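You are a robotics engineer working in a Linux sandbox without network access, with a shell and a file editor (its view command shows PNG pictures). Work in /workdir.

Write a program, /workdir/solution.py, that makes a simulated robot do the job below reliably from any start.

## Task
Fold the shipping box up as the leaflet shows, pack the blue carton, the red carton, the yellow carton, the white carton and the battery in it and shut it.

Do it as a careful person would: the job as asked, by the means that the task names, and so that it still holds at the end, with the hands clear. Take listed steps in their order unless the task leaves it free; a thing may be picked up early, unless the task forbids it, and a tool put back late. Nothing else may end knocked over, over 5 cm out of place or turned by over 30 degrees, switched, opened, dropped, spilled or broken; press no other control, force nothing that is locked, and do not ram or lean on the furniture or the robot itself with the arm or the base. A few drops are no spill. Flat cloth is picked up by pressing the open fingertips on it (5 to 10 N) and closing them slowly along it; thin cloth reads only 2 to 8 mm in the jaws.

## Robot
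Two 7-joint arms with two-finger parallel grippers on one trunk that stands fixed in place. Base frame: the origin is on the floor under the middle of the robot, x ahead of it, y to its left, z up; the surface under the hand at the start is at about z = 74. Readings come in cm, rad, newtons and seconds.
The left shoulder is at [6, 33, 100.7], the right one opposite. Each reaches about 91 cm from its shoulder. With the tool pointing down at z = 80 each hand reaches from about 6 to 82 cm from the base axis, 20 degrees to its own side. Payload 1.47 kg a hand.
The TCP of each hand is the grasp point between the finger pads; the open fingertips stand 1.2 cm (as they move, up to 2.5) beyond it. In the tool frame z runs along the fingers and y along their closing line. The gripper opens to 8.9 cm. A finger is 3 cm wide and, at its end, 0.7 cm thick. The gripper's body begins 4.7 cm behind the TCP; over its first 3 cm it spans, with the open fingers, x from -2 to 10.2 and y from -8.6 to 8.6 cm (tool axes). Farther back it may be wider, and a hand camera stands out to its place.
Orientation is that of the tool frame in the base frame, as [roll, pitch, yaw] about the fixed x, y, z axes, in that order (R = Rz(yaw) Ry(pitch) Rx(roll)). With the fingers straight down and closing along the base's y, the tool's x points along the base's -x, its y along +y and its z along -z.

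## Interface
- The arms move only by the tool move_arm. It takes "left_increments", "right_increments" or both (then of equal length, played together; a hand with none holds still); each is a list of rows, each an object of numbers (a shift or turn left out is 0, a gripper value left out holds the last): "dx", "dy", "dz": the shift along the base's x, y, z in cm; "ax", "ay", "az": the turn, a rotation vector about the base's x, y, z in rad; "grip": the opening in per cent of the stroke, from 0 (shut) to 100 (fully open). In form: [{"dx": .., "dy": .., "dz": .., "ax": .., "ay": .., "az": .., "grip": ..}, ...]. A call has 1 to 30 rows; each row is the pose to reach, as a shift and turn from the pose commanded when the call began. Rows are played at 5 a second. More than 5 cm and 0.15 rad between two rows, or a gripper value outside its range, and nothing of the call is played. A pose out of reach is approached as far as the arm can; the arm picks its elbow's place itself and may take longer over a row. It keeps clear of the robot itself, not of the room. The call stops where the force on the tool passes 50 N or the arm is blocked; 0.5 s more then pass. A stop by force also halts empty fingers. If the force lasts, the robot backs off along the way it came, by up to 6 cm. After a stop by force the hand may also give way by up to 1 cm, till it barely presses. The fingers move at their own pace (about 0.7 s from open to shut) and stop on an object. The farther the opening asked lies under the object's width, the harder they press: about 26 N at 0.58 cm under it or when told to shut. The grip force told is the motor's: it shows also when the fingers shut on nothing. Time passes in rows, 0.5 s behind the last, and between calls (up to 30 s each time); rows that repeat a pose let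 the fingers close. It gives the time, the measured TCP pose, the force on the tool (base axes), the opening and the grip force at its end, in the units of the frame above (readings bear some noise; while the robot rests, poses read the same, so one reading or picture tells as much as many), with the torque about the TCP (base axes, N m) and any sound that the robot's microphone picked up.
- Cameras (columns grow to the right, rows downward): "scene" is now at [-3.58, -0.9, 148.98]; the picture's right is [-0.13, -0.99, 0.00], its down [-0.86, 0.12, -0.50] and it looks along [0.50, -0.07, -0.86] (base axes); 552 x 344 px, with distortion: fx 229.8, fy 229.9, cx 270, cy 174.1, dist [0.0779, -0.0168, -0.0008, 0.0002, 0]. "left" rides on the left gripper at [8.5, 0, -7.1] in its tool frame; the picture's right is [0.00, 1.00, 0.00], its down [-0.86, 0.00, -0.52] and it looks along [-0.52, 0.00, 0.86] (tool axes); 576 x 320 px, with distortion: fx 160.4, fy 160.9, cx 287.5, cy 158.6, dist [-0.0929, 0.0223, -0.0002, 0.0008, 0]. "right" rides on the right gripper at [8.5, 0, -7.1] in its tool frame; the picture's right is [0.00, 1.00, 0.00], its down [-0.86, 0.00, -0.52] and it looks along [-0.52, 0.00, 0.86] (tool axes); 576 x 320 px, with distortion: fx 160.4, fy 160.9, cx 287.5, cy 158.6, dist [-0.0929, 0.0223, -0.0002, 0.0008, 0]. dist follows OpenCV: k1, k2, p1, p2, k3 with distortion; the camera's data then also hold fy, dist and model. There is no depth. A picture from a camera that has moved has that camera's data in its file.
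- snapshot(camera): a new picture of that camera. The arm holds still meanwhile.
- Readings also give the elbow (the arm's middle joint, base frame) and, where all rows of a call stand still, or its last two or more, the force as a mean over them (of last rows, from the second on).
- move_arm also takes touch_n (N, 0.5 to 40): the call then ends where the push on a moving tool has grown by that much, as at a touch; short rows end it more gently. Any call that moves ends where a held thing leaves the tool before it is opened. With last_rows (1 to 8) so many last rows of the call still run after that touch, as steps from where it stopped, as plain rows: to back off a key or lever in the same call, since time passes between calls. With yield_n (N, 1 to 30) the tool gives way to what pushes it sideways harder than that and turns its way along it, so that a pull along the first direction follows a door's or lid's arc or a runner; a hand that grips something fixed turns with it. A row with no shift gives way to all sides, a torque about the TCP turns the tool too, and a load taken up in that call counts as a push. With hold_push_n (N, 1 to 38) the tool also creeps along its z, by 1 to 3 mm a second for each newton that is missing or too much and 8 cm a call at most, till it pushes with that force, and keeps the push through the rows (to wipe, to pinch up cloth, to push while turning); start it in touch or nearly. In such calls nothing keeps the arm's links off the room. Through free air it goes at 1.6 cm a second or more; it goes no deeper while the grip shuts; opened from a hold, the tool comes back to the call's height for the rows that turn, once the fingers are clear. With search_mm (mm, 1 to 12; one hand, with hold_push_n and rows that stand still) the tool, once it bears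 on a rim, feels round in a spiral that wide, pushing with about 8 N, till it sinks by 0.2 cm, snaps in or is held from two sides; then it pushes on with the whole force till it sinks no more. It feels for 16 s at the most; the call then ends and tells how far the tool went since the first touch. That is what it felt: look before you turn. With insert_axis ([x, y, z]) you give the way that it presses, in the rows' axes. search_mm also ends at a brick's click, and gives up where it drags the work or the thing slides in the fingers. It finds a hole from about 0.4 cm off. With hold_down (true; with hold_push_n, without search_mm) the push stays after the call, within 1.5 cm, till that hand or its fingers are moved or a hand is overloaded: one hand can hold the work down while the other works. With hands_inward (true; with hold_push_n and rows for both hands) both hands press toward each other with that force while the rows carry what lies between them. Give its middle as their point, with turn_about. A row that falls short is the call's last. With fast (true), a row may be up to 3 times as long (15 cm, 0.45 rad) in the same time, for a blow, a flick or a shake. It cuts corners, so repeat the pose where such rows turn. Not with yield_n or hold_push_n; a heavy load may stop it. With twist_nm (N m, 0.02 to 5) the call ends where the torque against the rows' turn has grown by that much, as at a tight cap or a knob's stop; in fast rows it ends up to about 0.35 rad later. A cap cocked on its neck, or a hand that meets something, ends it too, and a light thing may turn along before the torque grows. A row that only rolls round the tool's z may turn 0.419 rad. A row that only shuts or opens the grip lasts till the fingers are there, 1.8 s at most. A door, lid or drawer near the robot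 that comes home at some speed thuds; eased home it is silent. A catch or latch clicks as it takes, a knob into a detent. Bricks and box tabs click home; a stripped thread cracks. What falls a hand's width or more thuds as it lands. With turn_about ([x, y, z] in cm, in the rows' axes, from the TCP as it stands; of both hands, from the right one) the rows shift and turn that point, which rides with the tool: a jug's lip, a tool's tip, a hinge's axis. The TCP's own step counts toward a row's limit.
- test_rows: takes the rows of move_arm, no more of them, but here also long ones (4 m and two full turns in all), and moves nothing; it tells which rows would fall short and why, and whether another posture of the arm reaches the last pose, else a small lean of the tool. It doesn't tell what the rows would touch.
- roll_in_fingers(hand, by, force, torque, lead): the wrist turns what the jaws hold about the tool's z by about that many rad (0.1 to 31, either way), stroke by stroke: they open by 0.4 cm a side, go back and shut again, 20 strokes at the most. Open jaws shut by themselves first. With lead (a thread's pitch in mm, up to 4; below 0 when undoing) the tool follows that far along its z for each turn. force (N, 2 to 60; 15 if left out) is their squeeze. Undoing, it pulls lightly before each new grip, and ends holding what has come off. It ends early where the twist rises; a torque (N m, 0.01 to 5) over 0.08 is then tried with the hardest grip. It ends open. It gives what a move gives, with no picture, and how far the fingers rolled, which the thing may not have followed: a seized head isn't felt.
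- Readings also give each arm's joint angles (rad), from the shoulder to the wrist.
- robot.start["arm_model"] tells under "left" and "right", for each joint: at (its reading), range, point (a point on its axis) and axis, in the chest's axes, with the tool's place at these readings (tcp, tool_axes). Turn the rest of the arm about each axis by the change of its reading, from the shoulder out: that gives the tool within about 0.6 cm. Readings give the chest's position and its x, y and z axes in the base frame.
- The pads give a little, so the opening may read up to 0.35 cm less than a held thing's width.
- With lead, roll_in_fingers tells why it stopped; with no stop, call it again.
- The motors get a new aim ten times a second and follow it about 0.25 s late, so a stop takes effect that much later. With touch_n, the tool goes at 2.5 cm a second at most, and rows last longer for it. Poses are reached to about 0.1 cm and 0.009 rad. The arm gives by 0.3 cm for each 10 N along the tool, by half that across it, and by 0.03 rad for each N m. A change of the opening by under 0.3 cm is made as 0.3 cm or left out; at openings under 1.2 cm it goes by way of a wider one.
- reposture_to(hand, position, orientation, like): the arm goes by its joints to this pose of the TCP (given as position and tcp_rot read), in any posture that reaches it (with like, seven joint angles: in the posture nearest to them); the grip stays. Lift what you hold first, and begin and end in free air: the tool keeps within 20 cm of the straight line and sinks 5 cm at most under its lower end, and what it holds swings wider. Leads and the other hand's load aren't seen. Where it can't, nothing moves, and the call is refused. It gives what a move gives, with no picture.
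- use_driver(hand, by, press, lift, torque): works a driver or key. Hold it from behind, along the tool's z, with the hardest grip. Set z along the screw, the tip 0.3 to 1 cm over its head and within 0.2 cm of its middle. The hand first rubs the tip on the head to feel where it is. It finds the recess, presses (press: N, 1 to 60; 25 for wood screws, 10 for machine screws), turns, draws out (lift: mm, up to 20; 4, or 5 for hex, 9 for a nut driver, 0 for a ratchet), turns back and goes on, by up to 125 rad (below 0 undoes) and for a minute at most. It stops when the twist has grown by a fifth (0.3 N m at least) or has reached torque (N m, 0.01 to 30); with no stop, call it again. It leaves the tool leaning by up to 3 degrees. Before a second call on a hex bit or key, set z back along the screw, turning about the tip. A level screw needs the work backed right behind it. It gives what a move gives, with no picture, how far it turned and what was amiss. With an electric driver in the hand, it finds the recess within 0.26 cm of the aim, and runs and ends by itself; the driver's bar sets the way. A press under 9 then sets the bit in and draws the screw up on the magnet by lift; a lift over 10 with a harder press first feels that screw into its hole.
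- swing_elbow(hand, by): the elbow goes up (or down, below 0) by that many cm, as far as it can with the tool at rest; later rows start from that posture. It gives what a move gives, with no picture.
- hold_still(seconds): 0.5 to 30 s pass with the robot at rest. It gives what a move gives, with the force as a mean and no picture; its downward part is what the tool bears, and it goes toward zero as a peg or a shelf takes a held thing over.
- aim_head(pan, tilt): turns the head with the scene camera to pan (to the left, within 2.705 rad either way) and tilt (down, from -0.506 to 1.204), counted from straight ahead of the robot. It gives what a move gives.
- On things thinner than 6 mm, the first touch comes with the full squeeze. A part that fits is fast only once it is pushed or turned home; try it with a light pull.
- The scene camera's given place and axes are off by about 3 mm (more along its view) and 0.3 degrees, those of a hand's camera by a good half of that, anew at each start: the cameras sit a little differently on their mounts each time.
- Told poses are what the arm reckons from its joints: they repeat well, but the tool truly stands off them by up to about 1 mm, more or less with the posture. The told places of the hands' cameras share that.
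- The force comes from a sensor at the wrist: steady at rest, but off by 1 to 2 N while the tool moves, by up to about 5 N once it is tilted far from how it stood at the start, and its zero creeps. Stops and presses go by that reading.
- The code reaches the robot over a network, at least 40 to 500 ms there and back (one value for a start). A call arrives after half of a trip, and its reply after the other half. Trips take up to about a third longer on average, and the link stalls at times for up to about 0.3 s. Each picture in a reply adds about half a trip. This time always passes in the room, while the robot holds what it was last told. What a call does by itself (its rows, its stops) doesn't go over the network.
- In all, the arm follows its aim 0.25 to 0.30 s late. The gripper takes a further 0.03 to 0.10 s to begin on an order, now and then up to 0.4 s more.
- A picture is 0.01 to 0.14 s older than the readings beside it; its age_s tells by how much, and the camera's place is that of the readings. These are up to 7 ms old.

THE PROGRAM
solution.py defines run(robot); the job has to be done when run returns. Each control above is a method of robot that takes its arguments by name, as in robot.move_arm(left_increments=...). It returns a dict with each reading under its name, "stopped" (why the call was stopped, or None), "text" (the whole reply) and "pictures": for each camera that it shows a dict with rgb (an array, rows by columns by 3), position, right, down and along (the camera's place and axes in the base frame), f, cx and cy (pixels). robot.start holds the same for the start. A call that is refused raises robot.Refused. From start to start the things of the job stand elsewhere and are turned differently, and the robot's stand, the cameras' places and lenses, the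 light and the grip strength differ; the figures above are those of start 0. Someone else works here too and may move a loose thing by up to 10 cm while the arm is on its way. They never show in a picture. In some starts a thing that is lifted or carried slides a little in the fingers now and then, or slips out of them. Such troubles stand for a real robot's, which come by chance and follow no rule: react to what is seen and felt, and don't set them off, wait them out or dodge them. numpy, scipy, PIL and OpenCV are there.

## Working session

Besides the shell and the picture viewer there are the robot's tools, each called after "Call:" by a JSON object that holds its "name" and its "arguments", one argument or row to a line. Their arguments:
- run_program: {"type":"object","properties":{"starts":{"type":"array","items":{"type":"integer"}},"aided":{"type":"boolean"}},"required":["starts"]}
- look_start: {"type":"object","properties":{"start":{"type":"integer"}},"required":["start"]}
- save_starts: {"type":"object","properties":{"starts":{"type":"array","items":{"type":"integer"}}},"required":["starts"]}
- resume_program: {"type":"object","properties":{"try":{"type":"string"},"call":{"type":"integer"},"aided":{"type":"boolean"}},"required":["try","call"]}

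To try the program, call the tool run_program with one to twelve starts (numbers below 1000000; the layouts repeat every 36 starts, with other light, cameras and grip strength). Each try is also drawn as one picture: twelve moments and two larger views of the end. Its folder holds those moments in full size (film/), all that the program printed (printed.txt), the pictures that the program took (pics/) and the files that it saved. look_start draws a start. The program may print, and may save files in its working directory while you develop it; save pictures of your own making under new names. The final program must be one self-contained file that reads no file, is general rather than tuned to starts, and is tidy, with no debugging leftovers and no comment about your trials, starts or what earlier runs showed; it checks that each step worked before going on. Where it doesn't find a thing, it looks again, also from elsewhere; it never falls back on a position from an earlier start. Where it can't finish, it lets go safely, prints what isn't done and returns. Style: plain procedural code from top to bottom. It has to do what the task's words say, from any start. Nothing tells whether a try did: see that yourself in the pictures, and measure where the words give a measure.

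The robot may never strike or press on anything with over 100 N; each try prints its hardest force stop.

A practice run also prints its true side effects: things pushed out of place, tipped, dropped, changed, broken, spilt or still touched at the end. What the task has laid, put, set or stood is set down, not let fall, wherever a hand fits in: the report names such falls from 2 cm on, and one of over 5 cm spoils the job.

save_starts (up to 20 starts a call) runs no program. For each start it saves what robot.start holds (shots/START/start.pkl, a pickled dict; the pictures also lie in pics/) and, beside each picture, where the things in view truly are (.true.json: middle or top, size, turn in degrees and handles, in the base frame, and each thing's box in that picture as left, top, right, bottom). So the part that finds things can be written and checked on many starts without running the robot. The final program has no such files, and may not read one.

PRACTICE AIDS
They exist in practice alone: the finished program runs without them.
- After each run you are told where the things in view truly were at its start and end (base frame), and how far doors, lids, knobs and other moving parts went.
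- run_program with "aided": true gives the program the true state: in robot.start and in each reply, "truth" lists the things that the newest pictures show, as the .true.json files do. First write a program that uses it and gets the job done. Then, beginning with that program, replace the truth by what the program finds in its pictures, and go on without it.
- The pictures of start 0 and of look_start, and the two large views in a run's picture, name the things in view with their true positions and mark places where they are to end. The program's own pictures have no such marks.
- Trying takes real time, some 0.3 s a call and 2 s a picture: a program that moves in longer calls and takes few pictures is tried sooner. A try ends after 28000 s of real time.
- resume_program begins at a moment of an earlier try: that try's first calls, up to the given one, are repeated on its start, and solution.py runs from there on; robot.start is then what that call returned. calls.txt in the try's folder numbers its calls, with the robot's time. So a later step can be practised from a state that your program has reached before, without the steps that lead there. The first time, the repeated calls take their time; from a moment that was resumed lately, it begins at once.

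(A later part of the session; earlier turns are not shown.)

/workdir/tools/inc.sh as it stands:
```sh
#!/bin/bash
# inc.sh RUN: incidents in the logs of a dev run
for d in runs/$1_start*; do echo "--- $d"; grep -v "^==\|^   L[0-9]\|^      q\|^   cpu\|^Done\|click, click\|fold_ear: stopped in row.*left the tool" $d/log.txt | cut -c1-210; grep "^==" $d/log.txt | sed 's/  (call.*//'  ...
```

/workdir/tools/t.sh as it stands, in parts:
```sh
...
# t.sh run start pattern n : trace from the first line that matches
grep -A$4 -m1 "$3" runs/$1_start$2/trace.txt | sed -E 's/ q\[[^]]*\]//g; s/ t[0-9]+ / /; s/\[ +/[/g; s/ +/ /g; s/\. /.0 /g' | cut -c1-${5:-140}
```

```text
start 19: the program ran to its end; ended at 707 s after 359 calls; force stops 0; side effects: none; picture: runs/074_start19/film.png
truly, at the start (base frame, cm): shipping box middle [57.0, 8.0, 74.1], turned -99.0 degrees; carton middle [50.6, -12.4, 75.0], turned 2.0 degrees; shipping box inside top [57.1, 8.0, 74.3], turned -99.0 degrees; carton middle [41.6, 36.3, 75.0], turned -180.0 degrees; carton middle [65.5, -11.1, 74.9], turned 41.0 degrees; carton middle [77.0, 34.0, 75.0], turned -13.0 degrees; battery middle [69.5, 27.4, 74.8], turned -178.0 degrees; shipping box right front ear middle [45.5, -1.8, 74.1], turned to -0.0 degrees (shut 90.0, open 0.0); shipping box right side middle [55.1, -3.4, 74.1], turned to 0.0 degrees (shut 90.0, open 0.0); shipping box right back ear middle [64.5, -4.9, 74.1], turned to 0.0 degrees (shut 90.0, open 0.0); shipping box front wall middle [47.5, 9.6, 74.1], turned to -0.0 degrees (shut 90.0, open 0.0); shipping box wall top middle [44.8, 10.0, 74.1], turned to -0.0 degrees (shut 90.0, open 0.0); shipping box inner wall middle [42.2, 10.5, 74.1], turned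 to 0.0 degrees (shut 90.0, open 0.0); shipping box left front ear middle [49.2, 21.0, 74.1], turned to -0.0 degrees (shut 90.0, open 0.0); polish bottle middle [49.2, 47.0, 78.4], turned -90.0 degrees; pick tin middle [42.2, 50.5, 75.4], turned -90.0 degrees
truly, at the end (base frame, cm): shipping box inside top [46.2, -0.3, 74.3], turned -91.0 degrees; shipping box left lid wing middle [46.4, 8.5, 76.9], turned to 87.8 degrees (shut 90.0, open 0.0); shipping box right lid wing middle [46.0, -9.1, 76.9], turned to 87.8 degrees (shut 90.0, open 0.0); shipping box left side middle [46.2, 8.9, 76.6], turned to 90.1 degrees (shut 90.0, open 0.0); shipping box right side middle [45.8, -9.4, 76.6], turned to 90.2 degrees (shut 90.0, open 0.0); shipping box lid middle [46.5, -0.3, 78.7], turned to 91.0 degrees (shut 90.0, open 0.0); shipping box wall top middle [39.2, -0.2, 79.0], turned to 77.1 degrees (shut 90.0, open 0.0); shipping box inner wall middle [39.5, -0.2, 76.7], turned to 101.8 degrees (shut 90.0, open 0.0); shipping box back wall middle [53.1, -0.4, 76.6], turned to 90.7 degrees (shut 90.0, open 0.0); shipping box front wall middle [38.8, -0.2, 76.6], turned to 89.6 degrees (shut 90.0, open 0.0); polish bottle middle [49.2, 47.0, 78.4], turned -90.0 degrees; pick tin middle [42.2, 50.5, 75.4], turned -90.0 degrees; oil bottle middle [49.2, 53.5, 77.8], turned -90.0 degrees; duster middle [64.8, 51.1, 76.0], its own corners [[58.4, 58.3, 76.8], [63.5, 50.3, 74.1], [61.9, 45.9, 75.9], [70.0, 59.0, 74.1]], 26% lying open; fret eraser middle [42.2, 58.5, 75.5], turned 0.0 degrees; lube bottle middle [49.2, 59.5, 77.0], turned -90.0 degrees
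truly, parts that move: shipping box right front ear turns from 90 (shut) to 0 (open) degrees: -0 at the start, -12.8 to 166.4 on the way, 89.6 at the end; shipping box right side turns from 90 (shut) to 0 (open) degrees: 0 at the start, 0 to 140.7 on the way, 90.2 at the end; shipping box right back ear turns from 90 (shut) to 0 (open) degrees: 0 at the start, -12.8 to 167.3 on the way, 96.7 at the end; shipping box front wall turns from 90 (shut) to 0 (open) degrees: -0 at the start, -0 to 91.2 on the way, 89.6 at the end; shipping box wall top turns from 90 (shut) to 0 (open) degrees: -0 at the start, -0 to 86.9 on the way, 77.1 at the end; shipping box inner wall turns from 90 (shut) to 0 (open) degrees: 0 at the start, 0 to 123.9 on the way, 101.8 at the end; shipping box left front ear turns from 90 (shut) to 0 (open) degrees: -0 at the start, -9.2 to 166.6 on the way, 89.6 at the end; shipping box left side turns from 90 (shut) to 0 (open) degrees: 0 at the start, 0 to 138.9 on the way, 90.1 at the end
Done: the box is folded, packed and shut.

start 20: the program ran to its end; ended at 561 s after 222 calls; force stops 0; side effects: none; picture: runs/074_start20/film.png
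truly, at the start (base frame, cm): shipping box middle [44.7, -11.8, 74.1], turned -100.0 degrees; carton middle [36.8, -34.3, 75.0], turned 115.0 degrees; shipping box inside top [44.9, -11.8, 74.3], turned -100.0 degrees; carton middle [41.0, 12.4, 75.0], turned -43.0 degrees; carton middle [48.3, -34.7, 74.9], turned 68.0 degrees; carton middle [60.7, 17.4, 75.0], turned -102.0 degrees; battery middle [63.8, 1.6, 74.8], turned -13.0 degrees; shipping box right side middle [42.6, -23.1, 74.1], turned to 0.0 degrees (shut 90.0, open 0.0); shipping box right back ear middle [52.0, -24.8, 74.1], turned to 0.0 degrees (shut 90.0, open 0.0); polish bottle middle [39.2, 27.0, 78.4], turned -90.0 degrees; shipping box left side middle [46.8, -0.4, 74.1], turned to 0.0 degrees (shut 90.0, open 0.0); shipping box right front ear middle [33.1, -21.4, 74.1], turned to -0.0 degrees (shut 90.0, open 0.0); shipping box left front ear middle [37.2, 1.4, 74.1], turned to -0.0 degrees (shut 90.0, open 0.0); shipping box right lid wing middle [61.4, -25.5, 74.1], turned to 0.0 degrees (shut 90.0, open 0.0); shipping box left back ear middle [56.2, -2.1, 74.1], turned to 0.0 degrees (shut 90.0, open 0.0); oil bottle middle [39.2, 33.5, 77.8], turned -90.0 degrees
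truly, at the end (base frame, cm): shipping box middle [43.4, -4.7, 74.1], turned -110.0 degrees; carton middle [36.8, -34.3, 75.0], turned 115.0 degrees; shipping box inside top [43.6, -4.7, 74.3], turned -110.0 degrees; carton middle [41.0, 12.4, 75.0], turned -43.0 degrees; carton middle [48.3, -34.7, 74.9], turned 68.0 degrees; carton middle [60.7, 17.4, 75.0], turned -102.0 degrees; battery middle [63.8, 1.6, 74.8], turned -13.0 degrees; shipping box right lid wing middle [55.8, -20.4, 80.6], turned to 1.3 degrees (shut 90.0, open 0.0); polish bottle middle [39.2, 27.0, 78.4], turned -90.0 degrees; shipping box left side middle [46.5, 3.9, 76.6], turned to 91.0 degrees (shut 90.0, open 0.0); shipping box right side middle [40.3, -13.2, 76.6], turned to 91.3 degrees (shut 90.0, open 0.0); shipping box right back ear middle [47.3, -12.9, 76.5], turned to 96.8 degrees (shut 90.0, open 0.0); oil bottle middle [39.2, 33.5, 77.8], turned -90.0 degrees; shipping box wall top middle [37.0, -2.3, 79.0], turned to 80.7 degrees (shut 90.0, open 0.0); shipping box lid middle [59.1, -10.4, 80.4], turned to -1.2 degrees (shut 90.0, open 0.0); shipping box left back ear middle [51.7, -0.9, 76.5], turned to 96.0 degrees (shut 90.0, open 0.0)
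truly, parts that move: shipping box right side turns from 90 (shut) to 0 (open) degrees: 0 at the start, 0 to 141.5 on the way, 91.3 at the end; shipping box right back ear turns from 90 (shut) to 0 (open) degrees: 0 at the start, -14.6 to 165 on the way, 96.8 at the end; shipping box left side turns from 90 (shut) to 0 (open) degrees: 0 at the start, 0 to 140 on the way, 91 at the end; shipping box right front ear turns from 90 (shut) to 0 (open) degrees: -0 at the start, -14.6 to 166.5 on the way, 89.6 at the end; shipping box left front ear turns from 90 (shut) to 0 (open) degrees: -0 at the start, -11.5 to 165.9 on the way, 89.6 at the end; shipping box right lid wing turns from 90 (shut) to 0 (open) degrees: 0 at the start, 0 to 5.5 on the way, 1.3 at the end; shipping box left back ear turns from 90 (shut) to 0 (open) degrees: 0 at the start, -11.5 to 166.7 on the way, 96 at the end; shipping box front wall turns from 90 (shut) to 0 (open) degrees: -0 at the start, -0 to 91.2 on the way, 89.5 at the end
Not finished: gave up at folding the lid flap.

start 22: the program ran to its end; ended at 671 s after 329 calls; force stops 0; side effects: none; picture: runs/074_start22/film.png
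truly, at the start (base frame, cm): shipping box middle [46.5, -0.1, 74.1], turned -71.0 degrees; carton middle [55.3, -19.4, 75.0], turned 8.0 degrees; shipping box inside top [46.6, -0.1, 74.3], turned -71.0 degrees; carton middle [31.3, 28.4, 75.0], turned -127.0 degrees; carton middle [42.0, -27.2, 74.9], turned 83.0 degrees; carton middle [49.3, 29.3, 75.0], turned -133.0 degrees; battery middle [63.7, 23.9, 74.8], turned -59.0 degrees; shipping box right side middle [50.1, -11.1, 74.1], turned to 0.0 degrees (shut 90.0, open 0.0); shipping box right front ear middle [40.9, -14.2, 74.1], turned to -0.0 degrees (shut 90.0, open 0.0); shipping box left back ear middle [51.8, 13.9, 74.1], turned to 0.0 degrees (shut 90.0, open 0.0); polish bottle middle [39.2, 37.0, 78.4], turned -90.0 degrees; shipping box front wall middle [37.4, -3.2, 74.1], turned to -0.0 degrees (shut 90.0, open 0.0); shipping box left side middle [42.8, 10.9, 74.1], turned to 0.0 degrees (shut 90.0, open 0.0); shipping box wall top middle [34.8, -4.0, 74.1], turned to -0.0 degrees (shut 90.0, open 0.0); shipping box inner wall middle [32.2, -4.9, 74.1], turned to 0.0 degrees (shut 90.0, open 0.0); shipping box right back ear middle [59.1, -8.0, 74.1], turned to 0.0 degrees (shut 90.0, open 0.0)
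truly, at the end (base frame, cm): shipping box inside top [42.3, 0.6, 74.3], turned -91.0 degrees; shipping box left lid wing middle [42.4, 9.3, 76.9], turned to 87.9 degrees (shut 90.0, open 0.0); shipping box right lid wing middle [42.2, -8.2, 76.9], turned to 87.8 degrees (shut 90.0, open 0.0); shipping box left side middle [42.2, 9.7, 76.6], turned to 90.4 degrees (shut 90.0, open 0.0); shipping box right side middle [42.0, -8.6, 76.6], turned to 89.7 degrees (shut 90.0, open 0.0); polish bottle middle [39.2, 37.0, 78.4], turned -90.0 degrees; shipping box lid middle [42.6, 0.6, 78.7], turned to 91.2 degrees (shut 90.0, open 0.0); shipping box wall top middle [35.3, 0.6, 79.0], turned to 76.4 degrees (shut 90.0, open 0.0); oil bottle middle [39.2, 43.5, 77.8], turned -90.0 degrees; shipping box inner wall middle [35.6, 0.6, 76.7], turned to 102.5 degrees (shut 90.0, open 0.0); shipping box back wall middle [49.2, 0.5, 76.6], turned to 90.7 degrees (shut 90.0, open 0.0); shipping box front wall middle [34.9, 0.7, 76.6], turned to 89.6 degrees (shut 90.0, open 0.0); pick tin middle [32.2, 40.5, 75.4], turned -90.0 degrees; duster middle [54.8, 41.1, 76.0], its own corners [[48.4, 48.3, 76.8], [53.5, 40.3, 74.1], [51.9, 35.9, 75.9], [60.0, 49.0, 74.1]], 26% lying open; lube bottle middle [39.2, 49.5, 77.0], turned -90.0 degrees; fret eraser middle [32.2, 48.5, 75.5], turned 0.0 degrees
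truly, parts that move: shipping box right side turns from 90 (shut) to 0 (open) degrees: 0 at the start, 0 to 140.1 on the way, 89.7 at the end; shipping box right front ear turns from 90 (shut) to 0 (open) degrees: -0 at the start, -11.6 to 168.4 on the way, 89.6 at the end; shipping box left back ear turns from 90 (shut) to 0 (open) degrees: 0 at the start, -11.9 to 165.6 on the way, 94.9 at the end; shipping box front wall turns from 90 (shut) to 0 (open) degrees: -0 at the start, -0 to 91.2 on the way, 89.6 at the end; shipping box left side turns from 90 (shut) to 0 (open) degrees: 0 at the start, 0 to 140.2 on the way, 90.4 at the end; shipping box wall top turns from 90 (shut) to 0 (open) degrees: -0 at the start, -0 to 84.8 on the way, 76.4 at the end; shipping box inner wall turns from 90 (shut) to 0 (open) degrees: 0 at the start, 0 to 130 on the way, 102.5 at the end; shipping box right back ear turns from 90 (shut) to 0 (open) degrees: 0 at the start, -11.6 to 165.1 on the way, 95.1 at the end
Done: the box is folded, packed and shut.

start 23: the program ran to its end; ended at 618 s after 333 calls; force stops 0; side effects: none; picture: runs/074_start23/film.png
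truly, at the start (base frame, cm): shipping box middle [48.6, -3.5, 74.1], turned -89.0 degrees; carton middle [41.4, -21.6, 75.0], turned 178.0 degrees; shipping box inside top [48.8, -3.5, 74.3], turned -89.0 degrees; carton middle [38.3, 22.4, 75.0], turned -157.0 degrees; carton middle [68.9, -26.0, 74.9], turned -55.0 degrees; carton middle [52.0, 23.8, 75.0], turned -123.0 degrees; battery middle [51.4, 16.4, 74.8], turned -136.0 degrees; shipping box right side middle [48.7, -15.1, 74.1], turned to 0.0 degrees (shut 90.0, open 0.0); shipping box right back ear middle [58.3, -15.0, 74.1], turned to 0.0 degrees (shut 90.0, open 0.0); shipping box right front ear middle [39.0, -15.2, 74.1], turned to -0.0 degrees (shut 90.0, open 0.0); shipping box right lid wing middle [67.7, -13.8, 74.1], turned to 0.0 degrees (shut 90.0, open 0.0); shipping box back wall middle [58.2, -3.4, 74.1], turned to -0.0 degrees (shut 90.0, open 0.0); shipping box front wall middle [39.1, -3.6, 74.1], turned to -0.0 degrees (shut 90.0, open 0.0); shipping box left side middle [48.5, 8.0, 74.1], turned to 0.0 degrees (shut 90.0, open 0.0); shipping box left front ear middle [38.8, 7.9, 74.1], turned to -0.0 degrees (shut 90.0, open 0.0); shipping box wall top middle [36.3, -3.6, 74.1], turned to -0.0 degrees (shut 90.0, open 0.0)
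truly, at the end (base frame, cm): shipping box inside top [43.3, -2.7, 74.3], turned -90.0 degrees; shipping box left lid wing middle [43.4, 6.1, 77.0], turned to 87.8 degrees (shut 90.0, open 0.0); shipping box left side middle [43.2, 6.5, 76.6], turned to 89.8 degrees (shut 90.0, open 0.0); shipping box right lid wing middle [43.3, -11.4, 77.0], turned to 87.8 degrees (shut 90.0, open 0.0); shipping box right side middle [43.1, -11.8, 76.6], turned to 89.8 degrees (shut 90.0, open 0.0); polish bottle middle [39.2, 37.0, 78.4], turned -90.0 degrees; shipping box lid middle [43.6, -2.7, 78.8], turned to 90.6 degrees (shut 90.0, open 0.0); shipping box wall top middle [36.3, -2.6, 79.0], turned to 79.2 degrees (shut 90.0, open 0.0); shipping box lid flap middle [37.0, -2.6, 76.7], turned to 89.7 degrees (shut 90.0, open 0.0); shipping box inner wall middle [36.7, -2.6, 76.7], turned to 99.8 degrees (shut 90.0, open 0.0); shipping box back wall middle [50.3, -2.7, 76.6], turned to 90.7 degrees (shut 90.0, open 0.0); shipping box front wall middle [36.0, -2.6, 76.6], turned to 89.5 degrees (shut 90.0, open 0.0); oil bottle middle [39.2, 43.5, 77.8], turned -90.0 degrees; pick tin middle [32.2, 40.5, 75.4], turned -90.0 degrees; duster middle [54.8, 41.1, 76.0], its own corners [[48.4, 48.3, 76.8], [53.5, 40.3, 74.1], [51.9, 35.9, 75.9], [60.0, 49.0, 74.1]], 26% lying open; lube bottle middle [39.2, 49.5, 77.0], turned -90.0 degrees
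truly, parts that move: shipping box right side turns from 90 (shut) to 0 (open) degrees: 0 at the start, 0 to 139.6 on the way, 89.8 at the end; shipping box right back ear turns from 90 (shut) to 0 (open) degrees: 0 at the start, -10.6 to 166.9 on the way, 95.3 at the end; shipping box right front ear turns from 90 (shut) to 0 (open) degrees: -0 at the start, -10.6 to 172 on the way, 89.6 at the end; shipping box right lid wing turns from 90 (shut) to 0 (open) degrees: 0 at the start, 0 to 103.3 on the way, 87.8 at the end; shipping box back wall turns from 90 (shut) to 0 (open) degrees: -0 at the start, -1.6 to 90.7 on the way, 90.7 at the end; shipping box front wall turns from 90 (shut) to 0 (open) degrees: -0 at the start, -0 to 91.1 on the way, 89.5 at the end; shipping box left side turns from 90 (shut) to 0 (open) degrees: 0 at the start, 0 to 139.6 on the way, 89.8 at the end; shipping box left front ear turns from 90 (shut) to 0 (open) degrees: -0 at the start, -10.7 to 167.6 on the way, 89.6 at the end
Done: the box is folded, packed and shut.

start 24: the program ran to its end; ended at 769 s after 371 calls; force stops 0; side effects: none; picture: runs/074_start24/film.png
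truly, at the start (base frame, cm): shipping box middle [49.7, -11.6, 74.1], turned -88.0 degrees; carton middle [47.8, -33.4, 75.0], turned 112.0 degrees; shipping box inside top [49.9, -11.6, 74.3], turned -88.0 degrees; carton middle [37.0, 9.9, 75.0], turned 106.0 degrees; carton middle [36.2, -30.9, 74.9], turned -22.0 degrees; carton middle [59.0, 11.2, 75.0], turned -144.0 degrees; battery middle [51.1, 9.3, 74.8], turned 153.0 degrees; polish bottle middle [44.2, 27.0, 78.4], turned -90.0 degrees; shipping box left side middle [49.3, 0.0, 74.1], turned to 0.0 degrees (shut 90.0, open 0.0); shipping box left front ear middle [39.6, -0.4, 74.1], turned to -0.0 degrees (shut 90.0, open 0.0); shipping box right side middle [50.1, -23.2, 74.1], turned to 0.0 degrees (shut 90.0, open 0.0); shipping box right front ear middle [40.4, -23.5, 74.1], turned to -0.0 degrees (shut 90.0, open 0.0); shipping box left back ear middle [58.8, 0.3, 74.1], turned to 0.0 degrees (shut 90.0, open 0.0); shipping box right back ear middle [59.7, -22.8, 74.1], turned to 0.0 degrees (shut 90.0, open 0.0); oil bottle middle [44.2, 33.5, 77.8], turned -90.0 degrees; pick tin middle [37.2, 30.5, 75.4], turned -90.0 degrees
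truly, at the end (base frame, cm): shipping box inside top [42.1, -4.4, 74.3], turned -91.0 degrees; polish bottle middle [44.2, 27.0, 78.4], turned -90.0 degrees; shipping box left lid wing middle [42.2, 4.4, 77.0], turned to 87.8 degrees (shut 90.0, open 0.0); shipping box right lid wing middle [42.0, -13.2, 77.0], turned to 87.7 degrees (shut 90.0, open 0.0); shipping box left side middle [42.0, 4.8, 76.6], turned to 89.8 degrees (shut 90.0, open 0.0); shipping box right side middle [41.8, -13.6, 76.6], turned to 89.5 degrees (shut 90.0, open 0.0); pick tin middle [37.2, 30.5, 75.4], turned -90.0 degrees; oil bottle middle [44.2, 33.5, 77.8], turned -90.0 degrees; shipping box lid middle [42.3, -4.4, 78.8], turned to 90.6 degrees (shut 90.0, open 0.0); shipping box wall top middle [35.0, -4.3, 79.0], turned to 75.9 degrees (shut 90.0, open 0.0); shipping box lid flap middle [35.7, -4.3, 76.7], turned to 89.8 degrees (shut 90.0, open 0.0); shipping box inner wall middle [35.4, -4.3, 76.8], turned to 103.0 degrees (shut 90.0, open 0.0); shipping box back wall middle [49.0, -4.5, 76.6], turned to 90.7 degrees (shut 90.0, open 0.0); shipping box front wall middle [34.7, -4.3, 76.6], turned to 89.6 degrees (shut 90.0, open 0.0); lube bottle middle [44.2, 39.5, 77.0], turned -90.0 degrees; duster middle [59.8, 31.1, 76.0], its own corners [[53.4, 38.3, 76.8], [58.5, 30.3, 74.1], [56.9, 25.9, 75.9], [65.0, 39.0, 74.1]], 26% lying open
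truly, parts that move: shipping box left side turns from 90 (shut) to 0 (open) degrees: 0 at the start, 0 to 139.8 on the way, 89.8 at the end; shipping box left front ear turns from 90 (shut) to 0 (open) degrees: -0 at the start, -11 to 166 on the way, 89.6 at the end; shipping box right side turns from 90 (shut) to 0 (open) degrees: 0 at the start, 0 to 141.2 on the way, 89.5 at the end; shipping box right front ear turns from 90 (shut) to 0 (open) degrees: -0 at the start, -13.9 to 166.6 on the way, 89.6 at the end; shipping box left back ear turns from 90 (shut) to 0 (open) degrees: 0 at the start, -11 to 165.8 on the way, 95.4 at the end; shipping box right back ear turns from 90 (shut) to 0 (open) degrees: 0 at the start, -13.9 to 165.4 on the way, 95.1 at the end; shipping box left lid wing turns from 90 (shut) to 0 (open) degrees: 0 at the start, 0 to 102.6 on the way, 87.8 at the end; shipping box back wall turns from 90 (shut) to 0 (open) degrees: -0 at the start, -2 to 90.7 on the way, 90.7 at the end
Done: the box is folded, packed and shut.

start 26: the program ran to its end; ended at 753 s after 344 calls; force stops 0; side effects: none; picture: runs/074_start26/film.png
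truly, at the start (base frame, cm): shipping box middle [42.8, -6.5, 74.1], turned -95.0 degrees; carton middle [63.1, -27.7, 75.0], turned 95.0 degrees; shipping box inside top [42.9, -6.5, 74.3], turned -95.0 degrees; carton middle [39.1, 17.5, 75.0], turned 117.0 degrees; carton middle [50.7, -27.2, 74.9], turned -70.0 degrees; carton middle [50.8, 23.1, 75.0], turned -21.0 degrees; battery middle [65.8, 28.1, 74.8], turned -55.0 degrees; polish bottle middle [39.2, 32.0, 78.4], turned -90.0 degrees; shipping box right back ear middle [51.3, -18.9, 74.1], turned to 0.0 degrees (shut 90.0, open 0.0); duster middle [54.8, 36.1, 76.0], its own corners [[48.4, 43.3, 76.8], [53.5, 35.3, 74.1], [51.8, 30.9, 75.9], [60.0, 44.0, 74.1]], 26% lying open; shipping box right lid wing middle [60.7, -18.6, 74.1], turned to 0.0 degrees (shut 90.0, open 0.0); oil bottle middle [39.2, 38.5, 77.8], turned -90.0 degrees; shipping box left side middle [43.8, 5.0, 74.1], turned to 0.0 degrees (shut 90.0, open 0.0); shipping box left back ear middle [53.3, 4.1, 74.1], turned to 0.0 degrees (shut 90.0, open 0.0); shipping box right side middle [41.8, -18.1, 74.1], turned to 0.0 degrees (shut 90.0, open 0.0); pick tin middle [32.2, 35.5, 75.4], turned -90.0 degrees
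truly, at the end (base frame, cm): shipping box inside top [42.4, 0.3, 74.3], turned -91.0 degrees; polish bottle middle [39.2, 32.0, 78.4], turned -90.0 degrees; shipping box left lid wing middle [42.6, 9.1, 77.0], turned to 87.9 degrees (shut 90.0, open 0.0); shipping box left side middle [42.4, 9.5, 76.6], turned to 90.7 degrees (shut 90.0, open 0.0); shipping box right lid wing middle [42.3, -8.4, 77.0], turned to 87.8 degrees (shut 90.0, open 0.0); shipping box right side middle [42.1, -8.8, 76.6], turned to 90.2 degrees (shut 90.0, open 0.0); oil bottle middle [39.2, 38.5, 77.8], turned -90.0 degrees; pick tin middle [32.2, 35.5, 75.4], turned -90.0 degrees; shipping box lid middle [42.7, 0.3, 78.8], turned to 90.8 degrees (shut 90.0, open 0.0); duster middle [54.8, 36.1, 76.0], its own corners [[48.4, 43.3, 76.8], [53.5, 35.3, 74.1], [51.8, 30.9, 75.9], [60.0, 44.0, 74.1]], 26% lying open; shipping box wall top middle [35.4, 0.5, 79.0], turned to 78.8 degrees (shut 90.0, open 0.0); shipping box inner wall middle [35.8, 0.4, 76.7], turned to 100.2 degrees (shut 90.0, open 0.0); shipping box back wall middle [49.4, 0.2, 76.6], turned to 90.6 degrees (shut 90.0, open 0.0); shipping box front wall middle [35.1, 0.5, 76.6], turned to 89.5 degrees (shut 90.0, open 0.0); lube bottle middle [39.2, 44.5, 77.0], turned -90.0 degrees; fret eraser middle [32.2, 43.5, 75.5], turned 0.0 degrees
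truly, parts that move: shipping box right back ear turns from 90 (shut) to 0 (open) degrees: 0 at the start, -10.1 to 167.2 on the way, 96.2 at the end; shipping box right lid wing turns from 90 (shut) to 0 (open) degrees: 0 at the start, 0 to 103.4 on the way, 87.8 at the end; shipping box left side turns from 90 (shut) to 0 (open) degrees: 0 at the start, 0 to 140.8 on the way, 90.7 at the end; shipping box left back ear turns from 90 (shut) to 0 (open) degrees: 0 at the start, -13.2 to 167.2 on the way, 95.7 at the end; shipping box right side turns from 90 (shut) to 0 (open) degrees: 0 at the start, 0 to 139.4 on the way, 90.2 at the end; shipping box left front ear turns from 90 (shut) to 0 (open) degrees: -0 at the start, -13.2 to 167 on the way, 89.6 at the end; shipping box front wall turns from 90 (shut) to 0 (open) degrees: -0 at the start, -0 to 91.2 on the way, 89.5 at the end; shipping box right front ear turns from 90 (shut) to 0 (open) degrees: -0 at the start, -10.1 to 166 on the way, 89.6 at the end
Done: the box is folded, packed and shut.

start 27: the program ran to its end; ended at 670 s after 327 calls; force stops 0; side effects: none; picture: runs/074_start27/film.png
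truly, at the start (base frame, cm): shipping box middle [45.8, -0.6, 74.1], turned -93.0 degrees; carton middle [41.4, -27.5, 75.0], turned 46.0 degrees; shipping box inside top [46.0, -0.6, 74.3], turned -93.0 degrees; carton middle [44.7, 26.0, 75.0], turned 125.0 degrees; carton middle [55.5, -27.0, 74.9], turned 126.0 degrees; carton middle [59.6, 17.8, 75.0], turned 154.0 degrees; battery middle [57.7, 24.2, 74.8], turned -97.0 degrees; shipping box right side middle [45.1, -12.1, 74.1], turned to 0.0 degrees (shut 90.0, open 0.0); shipping box right front ear middle [35.4, -11.5, 74.1], turned to -0.0 degrees (shut 90.0, open 0.0); shipping box right back ear middle [54.7, -12.6, 74.1], turned to 0.0 degrees (shut 90.0, open 0.0); shipping box left side middle [46.5, 11.0, 74.1], turned to 0.0 degrees (shut 90.0, open 0.0); shipping box left front ear middle [36.8, 11.5, 74.1], turned to -0.0 degrees (shut 90.0, open 0.0); polish bottle middle [44.2, 37.0, 78.4], turned -90.0 degrees; shipping box front wall middle [36.3, 0.0, 74.1], turned to -0.0 degrees (shut 90.0, open 0.0); shipping box back wall middle [55.4, -1.1, 74.1], turned to -0.0 degrees (shut 90.0, open 0.0); shipping box wall top middle [33.5, 0.2, 74.1], turned to -0.0 degrees (shut 90.0, open 0.0)
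truly, at the end (base frame, cm): shipping box inside top [42.5, -2.5, 74.3], turned -90.0 degrees; shipping box left lid wing middle [42.6, 6.3, 77.0], turned to 87.8 degrees (shut 90.0, open 0.0); shipping box right lid wing middle [42.6, -11.3, 77.0], turned to 87.9 degrees (shut 90.0, open 0.0); shipping box left side middle [42.4, 6.6, 76.6], turned to 90.1 degrees (shut 90.0, open 0.0); shipping box right side middle [42.4, -11.6, 76.6], turned to 90.4 degrees (shut 90.0, open 0.0); polish bottle middle [44.2, 37.0, 78.4], turned -90.0 degrees; shipping box lid middle [42.8, -2.5, 78.8], turned to 90.9 degrees (shut 90.0, open 0.0); shipping box wall top middle [35.5, -2.5, 79.0], turned to 80.2 degrees (shut 90.0, open 0.0); shipping box inner wall middle [35.9, -2.5, 76.7], turned to 98.8 degrees (shut 90.0, open 0.0); shipping box back wall middle [49.5, -2.5, 76.6], turned to 90.7 degrees (shut 90.0, open 0.0); shipping box front wall middle [35.2, -2.5, 76.6], turned to 89.5 degrees (shut 90.0, open 0.0); pick tin middle [37.2, 40.5, 75.4], turned -90.0 degrees; oil bottle middle [44.2, 43.5, 77.8], turned -90.0 degrees; duster middle [59.8, 41.1, 76.0], its own corners [[53.4, 48.3, 76.8], [58.5, 40.3, 74.1], [56.8, 35.9, 75.9], [65.0, 49.0, 74.1]], 26% lying open; lube bottle middle [44.2, 49.5, 77.0], turned -90.0 degrees; fret eraser middle [37.2, 48.5, 75.5], turned 0.0 degrees
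truly, parts that move: shipping box right side turns from 90 (shut) to 0 (open) degrees: 0 at the start, 0 to 141.1 on the way, 90.4 at the end; shipping box right front ear turns from 90 (shut) to 0 (open) degrees: -0 at the start, -13.8 to 167 on the way, 89.6 at the end; shipping box right back ear turns from 90 (shut) to 0 (open) degrees: 0 at the start, -13.8 to 166.3 on the way, 95.3 at the end; shipping box left side turns from 90 (shut) to 0 (open) degrees: 0 at the start, 0 to 140.7 on the way, 90.1 at the end; shipping box left front ear turns from 90 (shut) to 0 (open) degrees: -0 at the start, -12.8 to 166.4 on the way, 89.6 at the end; shipping box front wall turns from 90 (shut) to 0 (open) degrees: -0 at the start, -0 to 91.1 on the way, 89.5 at the end; shipping box back wall turns from 90 (shut) to 0 (open) degrees: -0 at the start, -1.5 to 90.7 on the way, 90.7 at the end; shipping box wall top turns from 90 (shut) to 0 (open) degrees: -0 at the start, -0 to 88.6 on the way, 80.2 at the end
Done: the box is folded, packed and shut.

start 29: the program ran to its end; ended at 730 s after 329 calls; force stops 0; side effects: none; picture: runs/074_start29/film.png
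truly, at the start (base frame, cm): shipping box middle [46.4, 3.8, 74.1], turned -99.0 degrees; carton middle [47.5, -22.9, 75.0], turned -10.0 degrees; shipping box inside top [46.6, 3.8, 74.3], turned -99.0 degrees; carton middle [41.4, 23.8, 75.0], turned 130.0 degrees; carton middle [36.6, -16.2, 74.9], turned 168.0 degrees; carton middle [70.2, 25.6, 75.0], turned -141.0 degrees; battery middle [59.2, 20.0, 74.8], turned -125.0 degrees; shipping box right side middle [44.6, -7.6, 74.1], turned to 0.0 degrees (shut 90.0, open 0.0); polish bottle middle [44.2, 42.0, 78.4], turned -90.0 degrees; shipping box right back ear middle [54.0, -9.1, 74.1], turned to 0.0 degrees (shut 90.0, open 0.0); duster middle [59.8, 46.1, 76.0], its own corners [[53.4, 53.3, 76.8], [58.5, 45.3, 74.1], [56.8, 40.9, 75.9], [65.0, 54.0, 74.1]], 26% lying open; shipping box right front ear middle [34.9, -6.0, 74.1], turned to -0.0 degrees (shut 90.0, open 0.0); oil bottle middle [44.2, 48.5, 77.8], turned -90.0 degrees; shipping box left back ear middle [57.6, 13.7, 74.1], turned to 0.0 degrees (shut 90.0, open 0.0); shipping box left side middle [48.2, 15.3, 74.1], turned to 0.0 degrees (shut 90.0, open 0.0); shipping box right lid wing middle [63.4, -9.5, 74.1], turned to 0.0 degrees (shut 90.0, open 0.0)
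truly, at the end (base frame, cm): shipping box inside top [43.2, 1.0, 74.3], turned -96.0 degrees; shipping box left lid wing middle [44.1, 9.8, 77.0], turned to 87.8 degrees (shut 90.0, open 0.0); shipping box left side middle [44.0, 10.2, 76.6], turned to 89.9 degrees (shut 90.0, open 0.0); shipping box right lid wing middle [42.4, -7.7, 77.0], turned to 87.8 degrees (shut 90.0, open 0.0); shipping box right side middle [42.2, -8.1, 76.6], turned to 89.9 degrees (shut 90.0, open 0.0); polish bottle middle [44.2, 42.0, 78.4], turned -90.0 degrees; shipping box lid middle [43.5, 1.0, 78.8], turned to 90.8 degrees (shut 90.0, open 0.0); shipping box wall top middle [36.3, 1.7, 79.0], turned to 77.3 degrees (shut 90.0, open 0.0); shipping box inner wall middle [36.6, 1.7, 76.7], turned to 101.7 degrees (shut 90.0, open 0.0); shipping box back wall middle [50.2, 0.3, 76.6], turned to 90.7 degrees (shut 90.0, open 0.0); shipping box front wall middle [35.9, 1.8, 76.6], turned to 89.6 degrees (shut 90.0, open 0.0); pick tin middle [37.2, 45.5, 75.4], turned -90.0 degrees; oil bottle middle [44.2, 48.5, 77.8], turned -90.0 degrees; duster middle [59.8, 46.1, 76.0], its own corners [[53.4, 53.3, 76.8], [58.5, 45.3, 74.1], [56.8, 40.9, 75.9], [65.0, 54.0, 74.1]], 26% lying open; lube bottle middle [44.2, 54.5, 77.0], turned -90.0 degrees; fret eraser middle [37.2, 53.5, 75.5], turned 0.0 degrees
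truly, parts that move: shipping box right side turns from 90 (shut) to 0 (open) degrees: 0 at the start, 0 to 139.8 on the way, 89.9 at the end; shipping box right back ear turns from 90 (shut) to 0 (open) degrees: 0 at the start, -11.1 to 167.3 on the way, 96.2 at the end; shipping box right front ear turns from 90 (shut) to 0 (open) degrees: -0 at the start, -11.1 to 166.5 on the way, 89.6 at the end; shipping box left back ear turns from 90 (shut) to 0 (open) degrees: 0 at the start, -11.6 to 167.4 on the way, 96.4 at the end; shipping box left side turns from 90 (shut) to 0 (open) degrees: 0 at the start, 0 to 140.1 on the way, 89.9 at the end; shipping box right lid wing turns from 90 (shut) to 0 (open) degrees: 0 at the start, 0 to 103.5 on the way, 87.8 at the end; shipping box left front ear turns from 90 (shut) to 0 (open) degrees: -0 at the start, -11.6 to 169 on the way, 89.6 at the end; shipping box front wall turns from 90 (shut) to 0 (open) degrees: -0 at the start, -0 to 91.2 on the way, 89.6 at the end
Done: the box is folded, packed and shut.

start 30: the program ran to its end; ended at 699 s after 351 calls; force stops 0; side effects: none; picture: runs/074_start30/film.png
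truly, at the start (base frame, cm): shipping box middle [46.1, -5.1, 74.1], turned -91.0 degrees; carton middle [47.4, -27.2, 75.0], turned 55.0 degrees; shipping box inside top [46.3, -5.1, 74.3], turned -91.0 degrees; carton middle [36.4, 15.6, 75.0], turned -17.0 degrees; carton middle [59.8, -24.2, 74.9], turned -128.0 degrees; carton middle [47.9, 20.1, 75.0], turned 170.0 degrees; battery middle [58.5, 21.3, 74.8], turned -33.0 degrees; polish bottle middle [39.2, 32.0, 78.4], turned -90.0 degrees; duster middle [54.8, 36.1, 76.0], its own corners [[48.4, 43.3, 76.8], [53.5, 35.3, 74.1], [51.8, 30.9, 75.9], [60.0, 44.0, 74.1]], 26% lying open; shipping box left side middle [46.2, 6.4, 74.1], turned to 0.0 degrees (shut 90.0, open 0.0); shipping box right side middle [46.0, -16.7, 74.1], turned to 0.0 degrees (shut 90.0, open 0.0); shipping box left back ear middle [55.8, 6.3, 74.1], turned to 0.0 degrees (shut 90.0, open 0.0); shipping box right front ear middle [36.2, -16.6, 74.1], turned to -0.0 degrees (shut 90.0, open 0.0); oil bottle middle [39.2, 38.5, 77.8], turned -90.0 degrees; shipping box left front ear middle [36.5, 6.5, 74.1], turned to -0.0 degrees (shut 90.0, open 0.0); shipping box right back ear middle [55.5, -16.8, 74.1], turned to 0.0 degrees (shut 90.0, open 0.0)
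truly, at the end (base frame, cm): shipping box inside top [42.6, 0.0, 74.3], turned -91.0 degrees; polish bottle middle [39.2, 32.0, 78.4], turned -90.0 degrees; shipping box left lid wing middle [42.7, 8.7, 76.9], turned to 87.8 degrees (shut 90.0, open 0.0); shipping box right lid wing middle [42.5, -8.8, 76.9], turned to 87.8 degrees (shut 90.0, open 0.0); shipping box left side middle [42.5, 9.1, 76.6], turned to 90.2 degrees (shut 90.0, open 0.0); shipping box right side middle [42.3, -9.2, 76.6], turned to 89.6 degrees (shut 90.0, open 0.0); oil bottle middle [39.2, 38.5, 77.8], turned -90.0 degrees; pick tin middle [32.2, 35.5, 75.4], turned -90.0 degrees; shipping box lid middle [42.9, -0.1, 78.7], turned to 91.2 degrees (shut 90.0, open 0.0); duster middle [54.8, 36.1, 76.0], its own corners [[48.4, 43.3, 76.8], [53.5, 35.3, 74.1], [51.8, 30.9, 75.9], [60.0, 44.0, 74.1]], 26% lying open; shipping box wall top middle [35.6, 0.0, 79.0], turned to 76.5 degrees (shut 90.0, open 0.0); shipping box inner wall middle [35.9, 0.0, 76.7], turned to 102.4 degrees (shut 90.0, open 0.0); shipping box back wall middle [49.5, -0.1, 76.6], turned to 90.6 degrees (shut 90.0, open 0.0); shipping box front wall middle [35.2, 0.0, 76.6], turned to 89.6 degrees (shut 90.0, open 0.0); lube bottle middle [39.2, 44.5, 77.0], turned -90.0 degrees; fret eraser middle [32.2, 43.5, 75.5], turned 0.0 degrees
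truly, parts that move: shipping box left side turns from 90 (shut) to 0 (open) degrees: 0 at the start, 0 to 140.6 on the way, 90.2 at the end; shipping box right side turns from 90 (shut) to 0 (open) degrees: 0 at the start, 0 to 139.6 on the way, 89.6 at the end; shipping box left back ear turns from 90 (shut) to 0 (open) degrees: 0 at the start, -12.7 to 167.3 on the way, 94.4 at the end; shipping box right front ear turns from 90 (shut) to 0 (open) degrees: -0 at the start, -10.6 to 166.4 on the way, 89.6 at the end; shipping box left front ear turns from 90 (shut) to 0 (open) degrees: -0 at the start, -12.7 to 166.5 on the way, 89.6 at the end; shipping box right back ear turns from 90 (shut) to 0 (open) degrees: 0 at the start, -10.5 to 165.5 on the way, 95.4 at the end; shipping box left lid wing turns from 90 (shut) to 0 (open) degrees: 0 at the start, 0 to 103.7 on the way, 87.8 at the end; shipping box right lid wing turns from 90 (shut) to 0 (open) degrees: 0 at the start, 0 to 103.3 on the way, 87.8 at the end
Done: the box is folded, packed and shut.
```

```bash
cd /workdir; tools/inc.sh 074 | grep -v "held thing left the tool$" | cut -c1-200; echo; grep -A30 -m1 "folding the back wall" runs/074_start20/log.txt | cut -c1-200
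```

```text
--- runs/074_start0
packing the items: the red carton has moved
packing the items: the battery is not where it was set down
      6 == packing the items
--- runs/074_start14
packing the items: the yellow carton is not between the fingers
      6 == packing the items
--- runs/074_start18
--- runs/074_start19
packing the items: the red carton is not between the fingers
      6 == packing the items
--- runs/074_start20
Not finished: gave up at folding the lid flap.
      5 == folding the lid flap
--- runs/074_start22
--- runs/074_start23
--- runs/074_start24
packing the items: stopped in row 11 (left hand): the held thing left the tool; the commanded pose is now the measured one
      6 == packing the items
--- runs/074_start26
--- runs/074_start27
--- runs/074_start29
--- runs/074_start30
packing the items: the blue carton is not between the fingers
      6 == packing the items

== folding the back wall  (call 169, t=380)
   L21 box 43.4 -4.8 -20 err -0.03 -0.06 -0.1 bw=42
== folding the lid flap  (call 179, t=405)
   L22 box 43.4 -4.7 -20 err -0.02 -0.03 -0.1 bw=41 flap=14
== folding the lid flap  (call 186, t=429)
   L23 box 43.4 -4.7 -20 err -0.02 -0.02 -0.1 bw=37 flap=10
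== folding the lid flap  (call 194, t=462)
   L24 box 43.4 -4.7 -20 err 0.03 -0.02 -0.2 bw=36 flap=21
== folding the lid flap  (call 201, t=491)
   L25 box 43.4 -4.7 -20 err 0.02 -0.01 -0.3 bw=35 flap=19
== folding the lid flap  (call 208, t=516)
   L26 box 43.4 -4.8 -20 err 0.01 -0.06 -0.3 bw=33 flap=18
Not finished: gave up at folding the lid flap.
   L27 box 43.3 -4.6 -20 err -0.05 0.07 -0.2 bw=33 flap=18
   cpu 23
```

View /workdir/runs/074_start20/film.png

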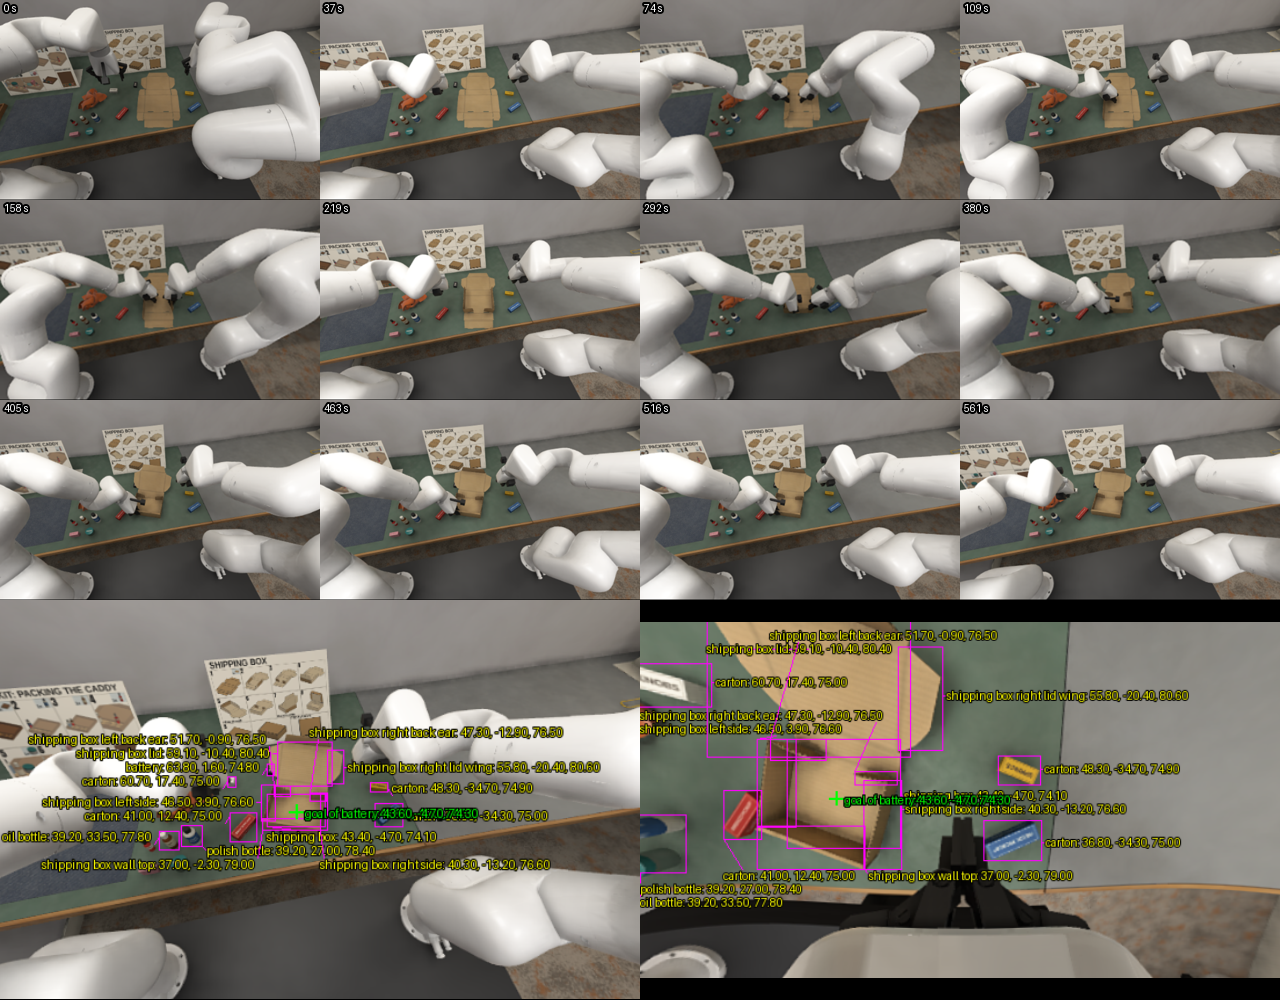

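```bash
cd /workdir; grep -A22 -m1 "folding the lid flap" runs/074_start20/trace.txt | sed -E 's/ t[0-9]+ / /; s/\[ +/[/g; s/ +/ /g' | sed -E 's/^(c[0-9]+ [a-z_]+\/[0-9]+) [^|]*\|/\1/' | cut -c1-150; for s in 0 19 30; do grep -A8 -m1 "folding the lid flap" runs/074_start$s/trace.txt | sed -E 's/ t[0-9]+ / /; s/\[ +/[/g; s/ +/ /g' | sed -E 's/^(c[0-9]+ [a-z_]+\/[0-9]+) [^|]*\|/\1/' | cut -c1-150; done
```

```text
# == folding the lid flap (call 179, t=405)
c180 crease/1208 [21.6 -5.1 14.1] g0.31 F[-1.6 0.9 0. ] q[-0.4 0.6 0.3 1.8 1.1 1.2 1.5]
c181 crease/1212 [18.7 -5.3 13.2] g0.27 F[0.5 0.7 1. ] q[-0.3 0.2 0.4 2.5 2.3 1. -0.9]
c182 crease/1213 [18.7 -5.2 13.3] g0.27 F[1.1 -0.2 2. ] q[-0.3 0.2 0.4 2.5 2.3 1. -0.9]
c183 crease/1214 [19. -12.1 18.2] g2.99 F[-0.4 -0.1 0.3] q[-0.4 0.1 0.3 2.3 1.4 1. 0.6]
c184 park/264 [8.1 -19.3 17. ] g0.00 F[-0.1 -0.4 0.4] q[-0.3 -0.6 0.6 2.7 0.4 0.6 -0.1]
# L22 box 43.4 -4.7 -20 err -0.02 -0.03 -0.1 bw=41 flap=14
# == folding the lid flap (call 186, t=429)
c187 crease/1208 [22.6 -5.5 14.1] g0.31 F[6.6 -1.8 4.9] q[-0.6 0.6 0.5 1.8 1. 1.1 1.6]
c188 crease/1212 [18.8 -5.2 12.9] g0.31 F[-2.2 1.3 -0.6] q[-0.7 0.3 0.7 2.4 2.3 0.9 -1. ]
c189 crease/1213 [18.8 -5.2 12.9] g0.31 F[-2.4 1.3 -0.7] q[-0.7 0.3 0.7 2.4 2.3 0.9 -1. ]
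c190 crease/1214 [19.5 -12.1 18.1] g2.99 F[-0.2 0. 0.3] q[-0.8 0.1 0.7 2.3 1.4 0.9 0.6]
c191 park/264 [8.2 -19.4 17. ] g0.00 F[-0. -0.2 0.3] q[-0.6 -0.7 0.8 2.7 0.6 0.7 -0.2]
c192 park/271 [8.2 -19.4 17. ] g0.00 F[-0. -0.2 0.3] q[0.7 -0.5 -0.5 2.7 -0.5 0.6 0.6]
# L23 box 43.4 -4.7 -20 err -0.02 -0.02 -0.1 bw=37 flap=10
# == folding the lid flap (call 194, t=462)
c195 crease/1208 [23.2 -5.3 13.2] g0.31 F[5.5 -0.7 3.9] q[0.3 0.7 -0.6 1.7 1.5 1.6 1.5]
c196 crease/1212 [19.6 -5. 12.1] g0.31 F[-2.7 2. -0.6] q[0.7 0.3 -0.6 2.4 2.3 1.1 -0.6]
c197 crease/1213 [19.6 -5.1 12.1] g0.31 F[-2.6 1.7 -0.4] q[0.7 0.3 -0.6 2.4 2.3 1.1 -0.6]
c198 crease/1214 [20.5 -12. 17.1] g2.99 F[-0.4 0.1 0.1] q[0.5 0.2 -0.7 2.2 1.5 1.1 0.7]
c199 park/264 [8.1 -19.3 17. ] g0.00 F[-0.1 -0.1 0.1] q[0.5 -0.5 -0.3 2.7 -0.4 0.6 0.5]
# L24 box 43.4 -4.7 -20 err 0.03 -0.02 -0.2 bw=36 flap=21
# == folding the lid flap (call 201, t=491)
# == folding the lid flap (call 184, t=371)
c185 crease/1208 [21.5 -5.2 14.2] g0.32 F[-1.1 1. -0.3] q[0.3 0.6 -0.4 1.8 1.4 1.4 1.4]
c186 crease/1212 [18.5 -5.2 13.3] g0.32 F[-0.8 0.9 -0.6] q[0.6 0.2 -0.4 2.5 2.5 1. -0.8]
c187 crease/1213 [18.5 -5.2 13.3] g0.32 F[-0.2 0.6 -0.4] q[0.6 0.2 -0.4 2.5 2.5 1. -0.8]
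c188 crease/1214 [18.9 -12.1 18.3] g3.00 F[0.5 -0.5 -0.5] q[0.4 0. -0.4 2.4 1.5 0.9 0.6]
c189 park/264 [8.1 -19.5 17. ] g0.00 F[0.7 -0.2 -0.4] q[0.3 -0.4 0. 2.7 -0.2 0.6 0.5]
# L23 box 43.2 -0.6 -20 err 0.07 0.04 -0.1 bw=42 flap=62
# == folding the right lid wing (call 191, t=394)
c192 crease/1208 [16.7 -9.9 9.5] g0.28 F[-0.7 0.7 -0.5] q[1.9 -0.9 -1.8 2.4 0.6 0.3 -1.1]
# == folding the lid flap (call 185, t=373)
c186 crease/1208 [21.7 -5.1 13.8] g0.33 F[-1.9 1.7 0.1] q[0.1 0.7 -0.2 1.6 1.3 1.3 1.5]
c187 crease/1212 [18.8 -5.2 13.2] g0.33 F[0.5 1.2 1.3] q[0.4 0.3 -0.2 2.3 2.5 1. -0.8]
c188 crease/1213 [18.9 -5.2 13.1] g0.29 F[1.3 0.9 1.7] q[0.4 0.3 -0.2 2.3 2.5 1. -0.8]
c189 crease/1214 [19.1 -12.1 18.1] g3.00 F[0. 0.5 0.6] q[0.2 0.2 -0.2 2.2 1.6 0.9 0.6]
c190 park/264 [8.1 -19.4 17. ] g0.00 F[0.3 0.3 0.1] q[0.3 -0.3 0.1 2.5 -0.2 0.6 0.5]
# L23 box 46.8 2.4 -20 err -0.09 -0.02 -0.1 bw=40 flap=65
# == folding the right lid wing (call 192, t=396)
c193 crease/1208 [17.1 -9.9 9.1] g0.29 F[-1. 1.1 0.2] q[0.6 0.5 -0.6 2.1 1.7 1.2 -1.5]
# == folding the lid flap (call 176, t=360)
c177 crease/1208 [21.5 -5.2 14.2] g0.32 F[-2.4 0.5 -0.1] q[-0.4 0.6 0.4 1.8 1.1 1.1 1.5]
c178 crease/1212 [18.6 -5.2 13.4] g0.29 F[-1. 0.4 0.6] q[-0.3 0.3 0.5 2.4 2.5 0.9 -1. ]
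c179 crease/1213 [18.6 -5.2 13.4] g0.29 F[-0.4 -0. 1.1] q[-0.3 0.3 0.5 2.4 2.5 0.9 -1. ]
c180 crease/1214 [18.7 -12.1 18.4] g2.99 F[-0.9 -1. 0.3] q[-0.5 0.1 0.5 2.4 1.5 0.9 0.6]
c181 park/264 [8.2 -19.4 17. ] g0.00 F[-0.7 -0.8 0.1] q[-0.4 -0.6 0.8 2.7 0.5 0.6 0. ]
c182 park/271 [8.1 -19.4 17. ] g0.00 F[-0.5 -0.4 0.1] q[0.7 -0.4 -0.4 2.7 -0.5 0.6 0.7]
# L22 box 43.4 -0.2 -20 err -0.05 -0.07 -0.1 bw=41 flap=61
# == folding the right lid wing (call 184, t=385)
```

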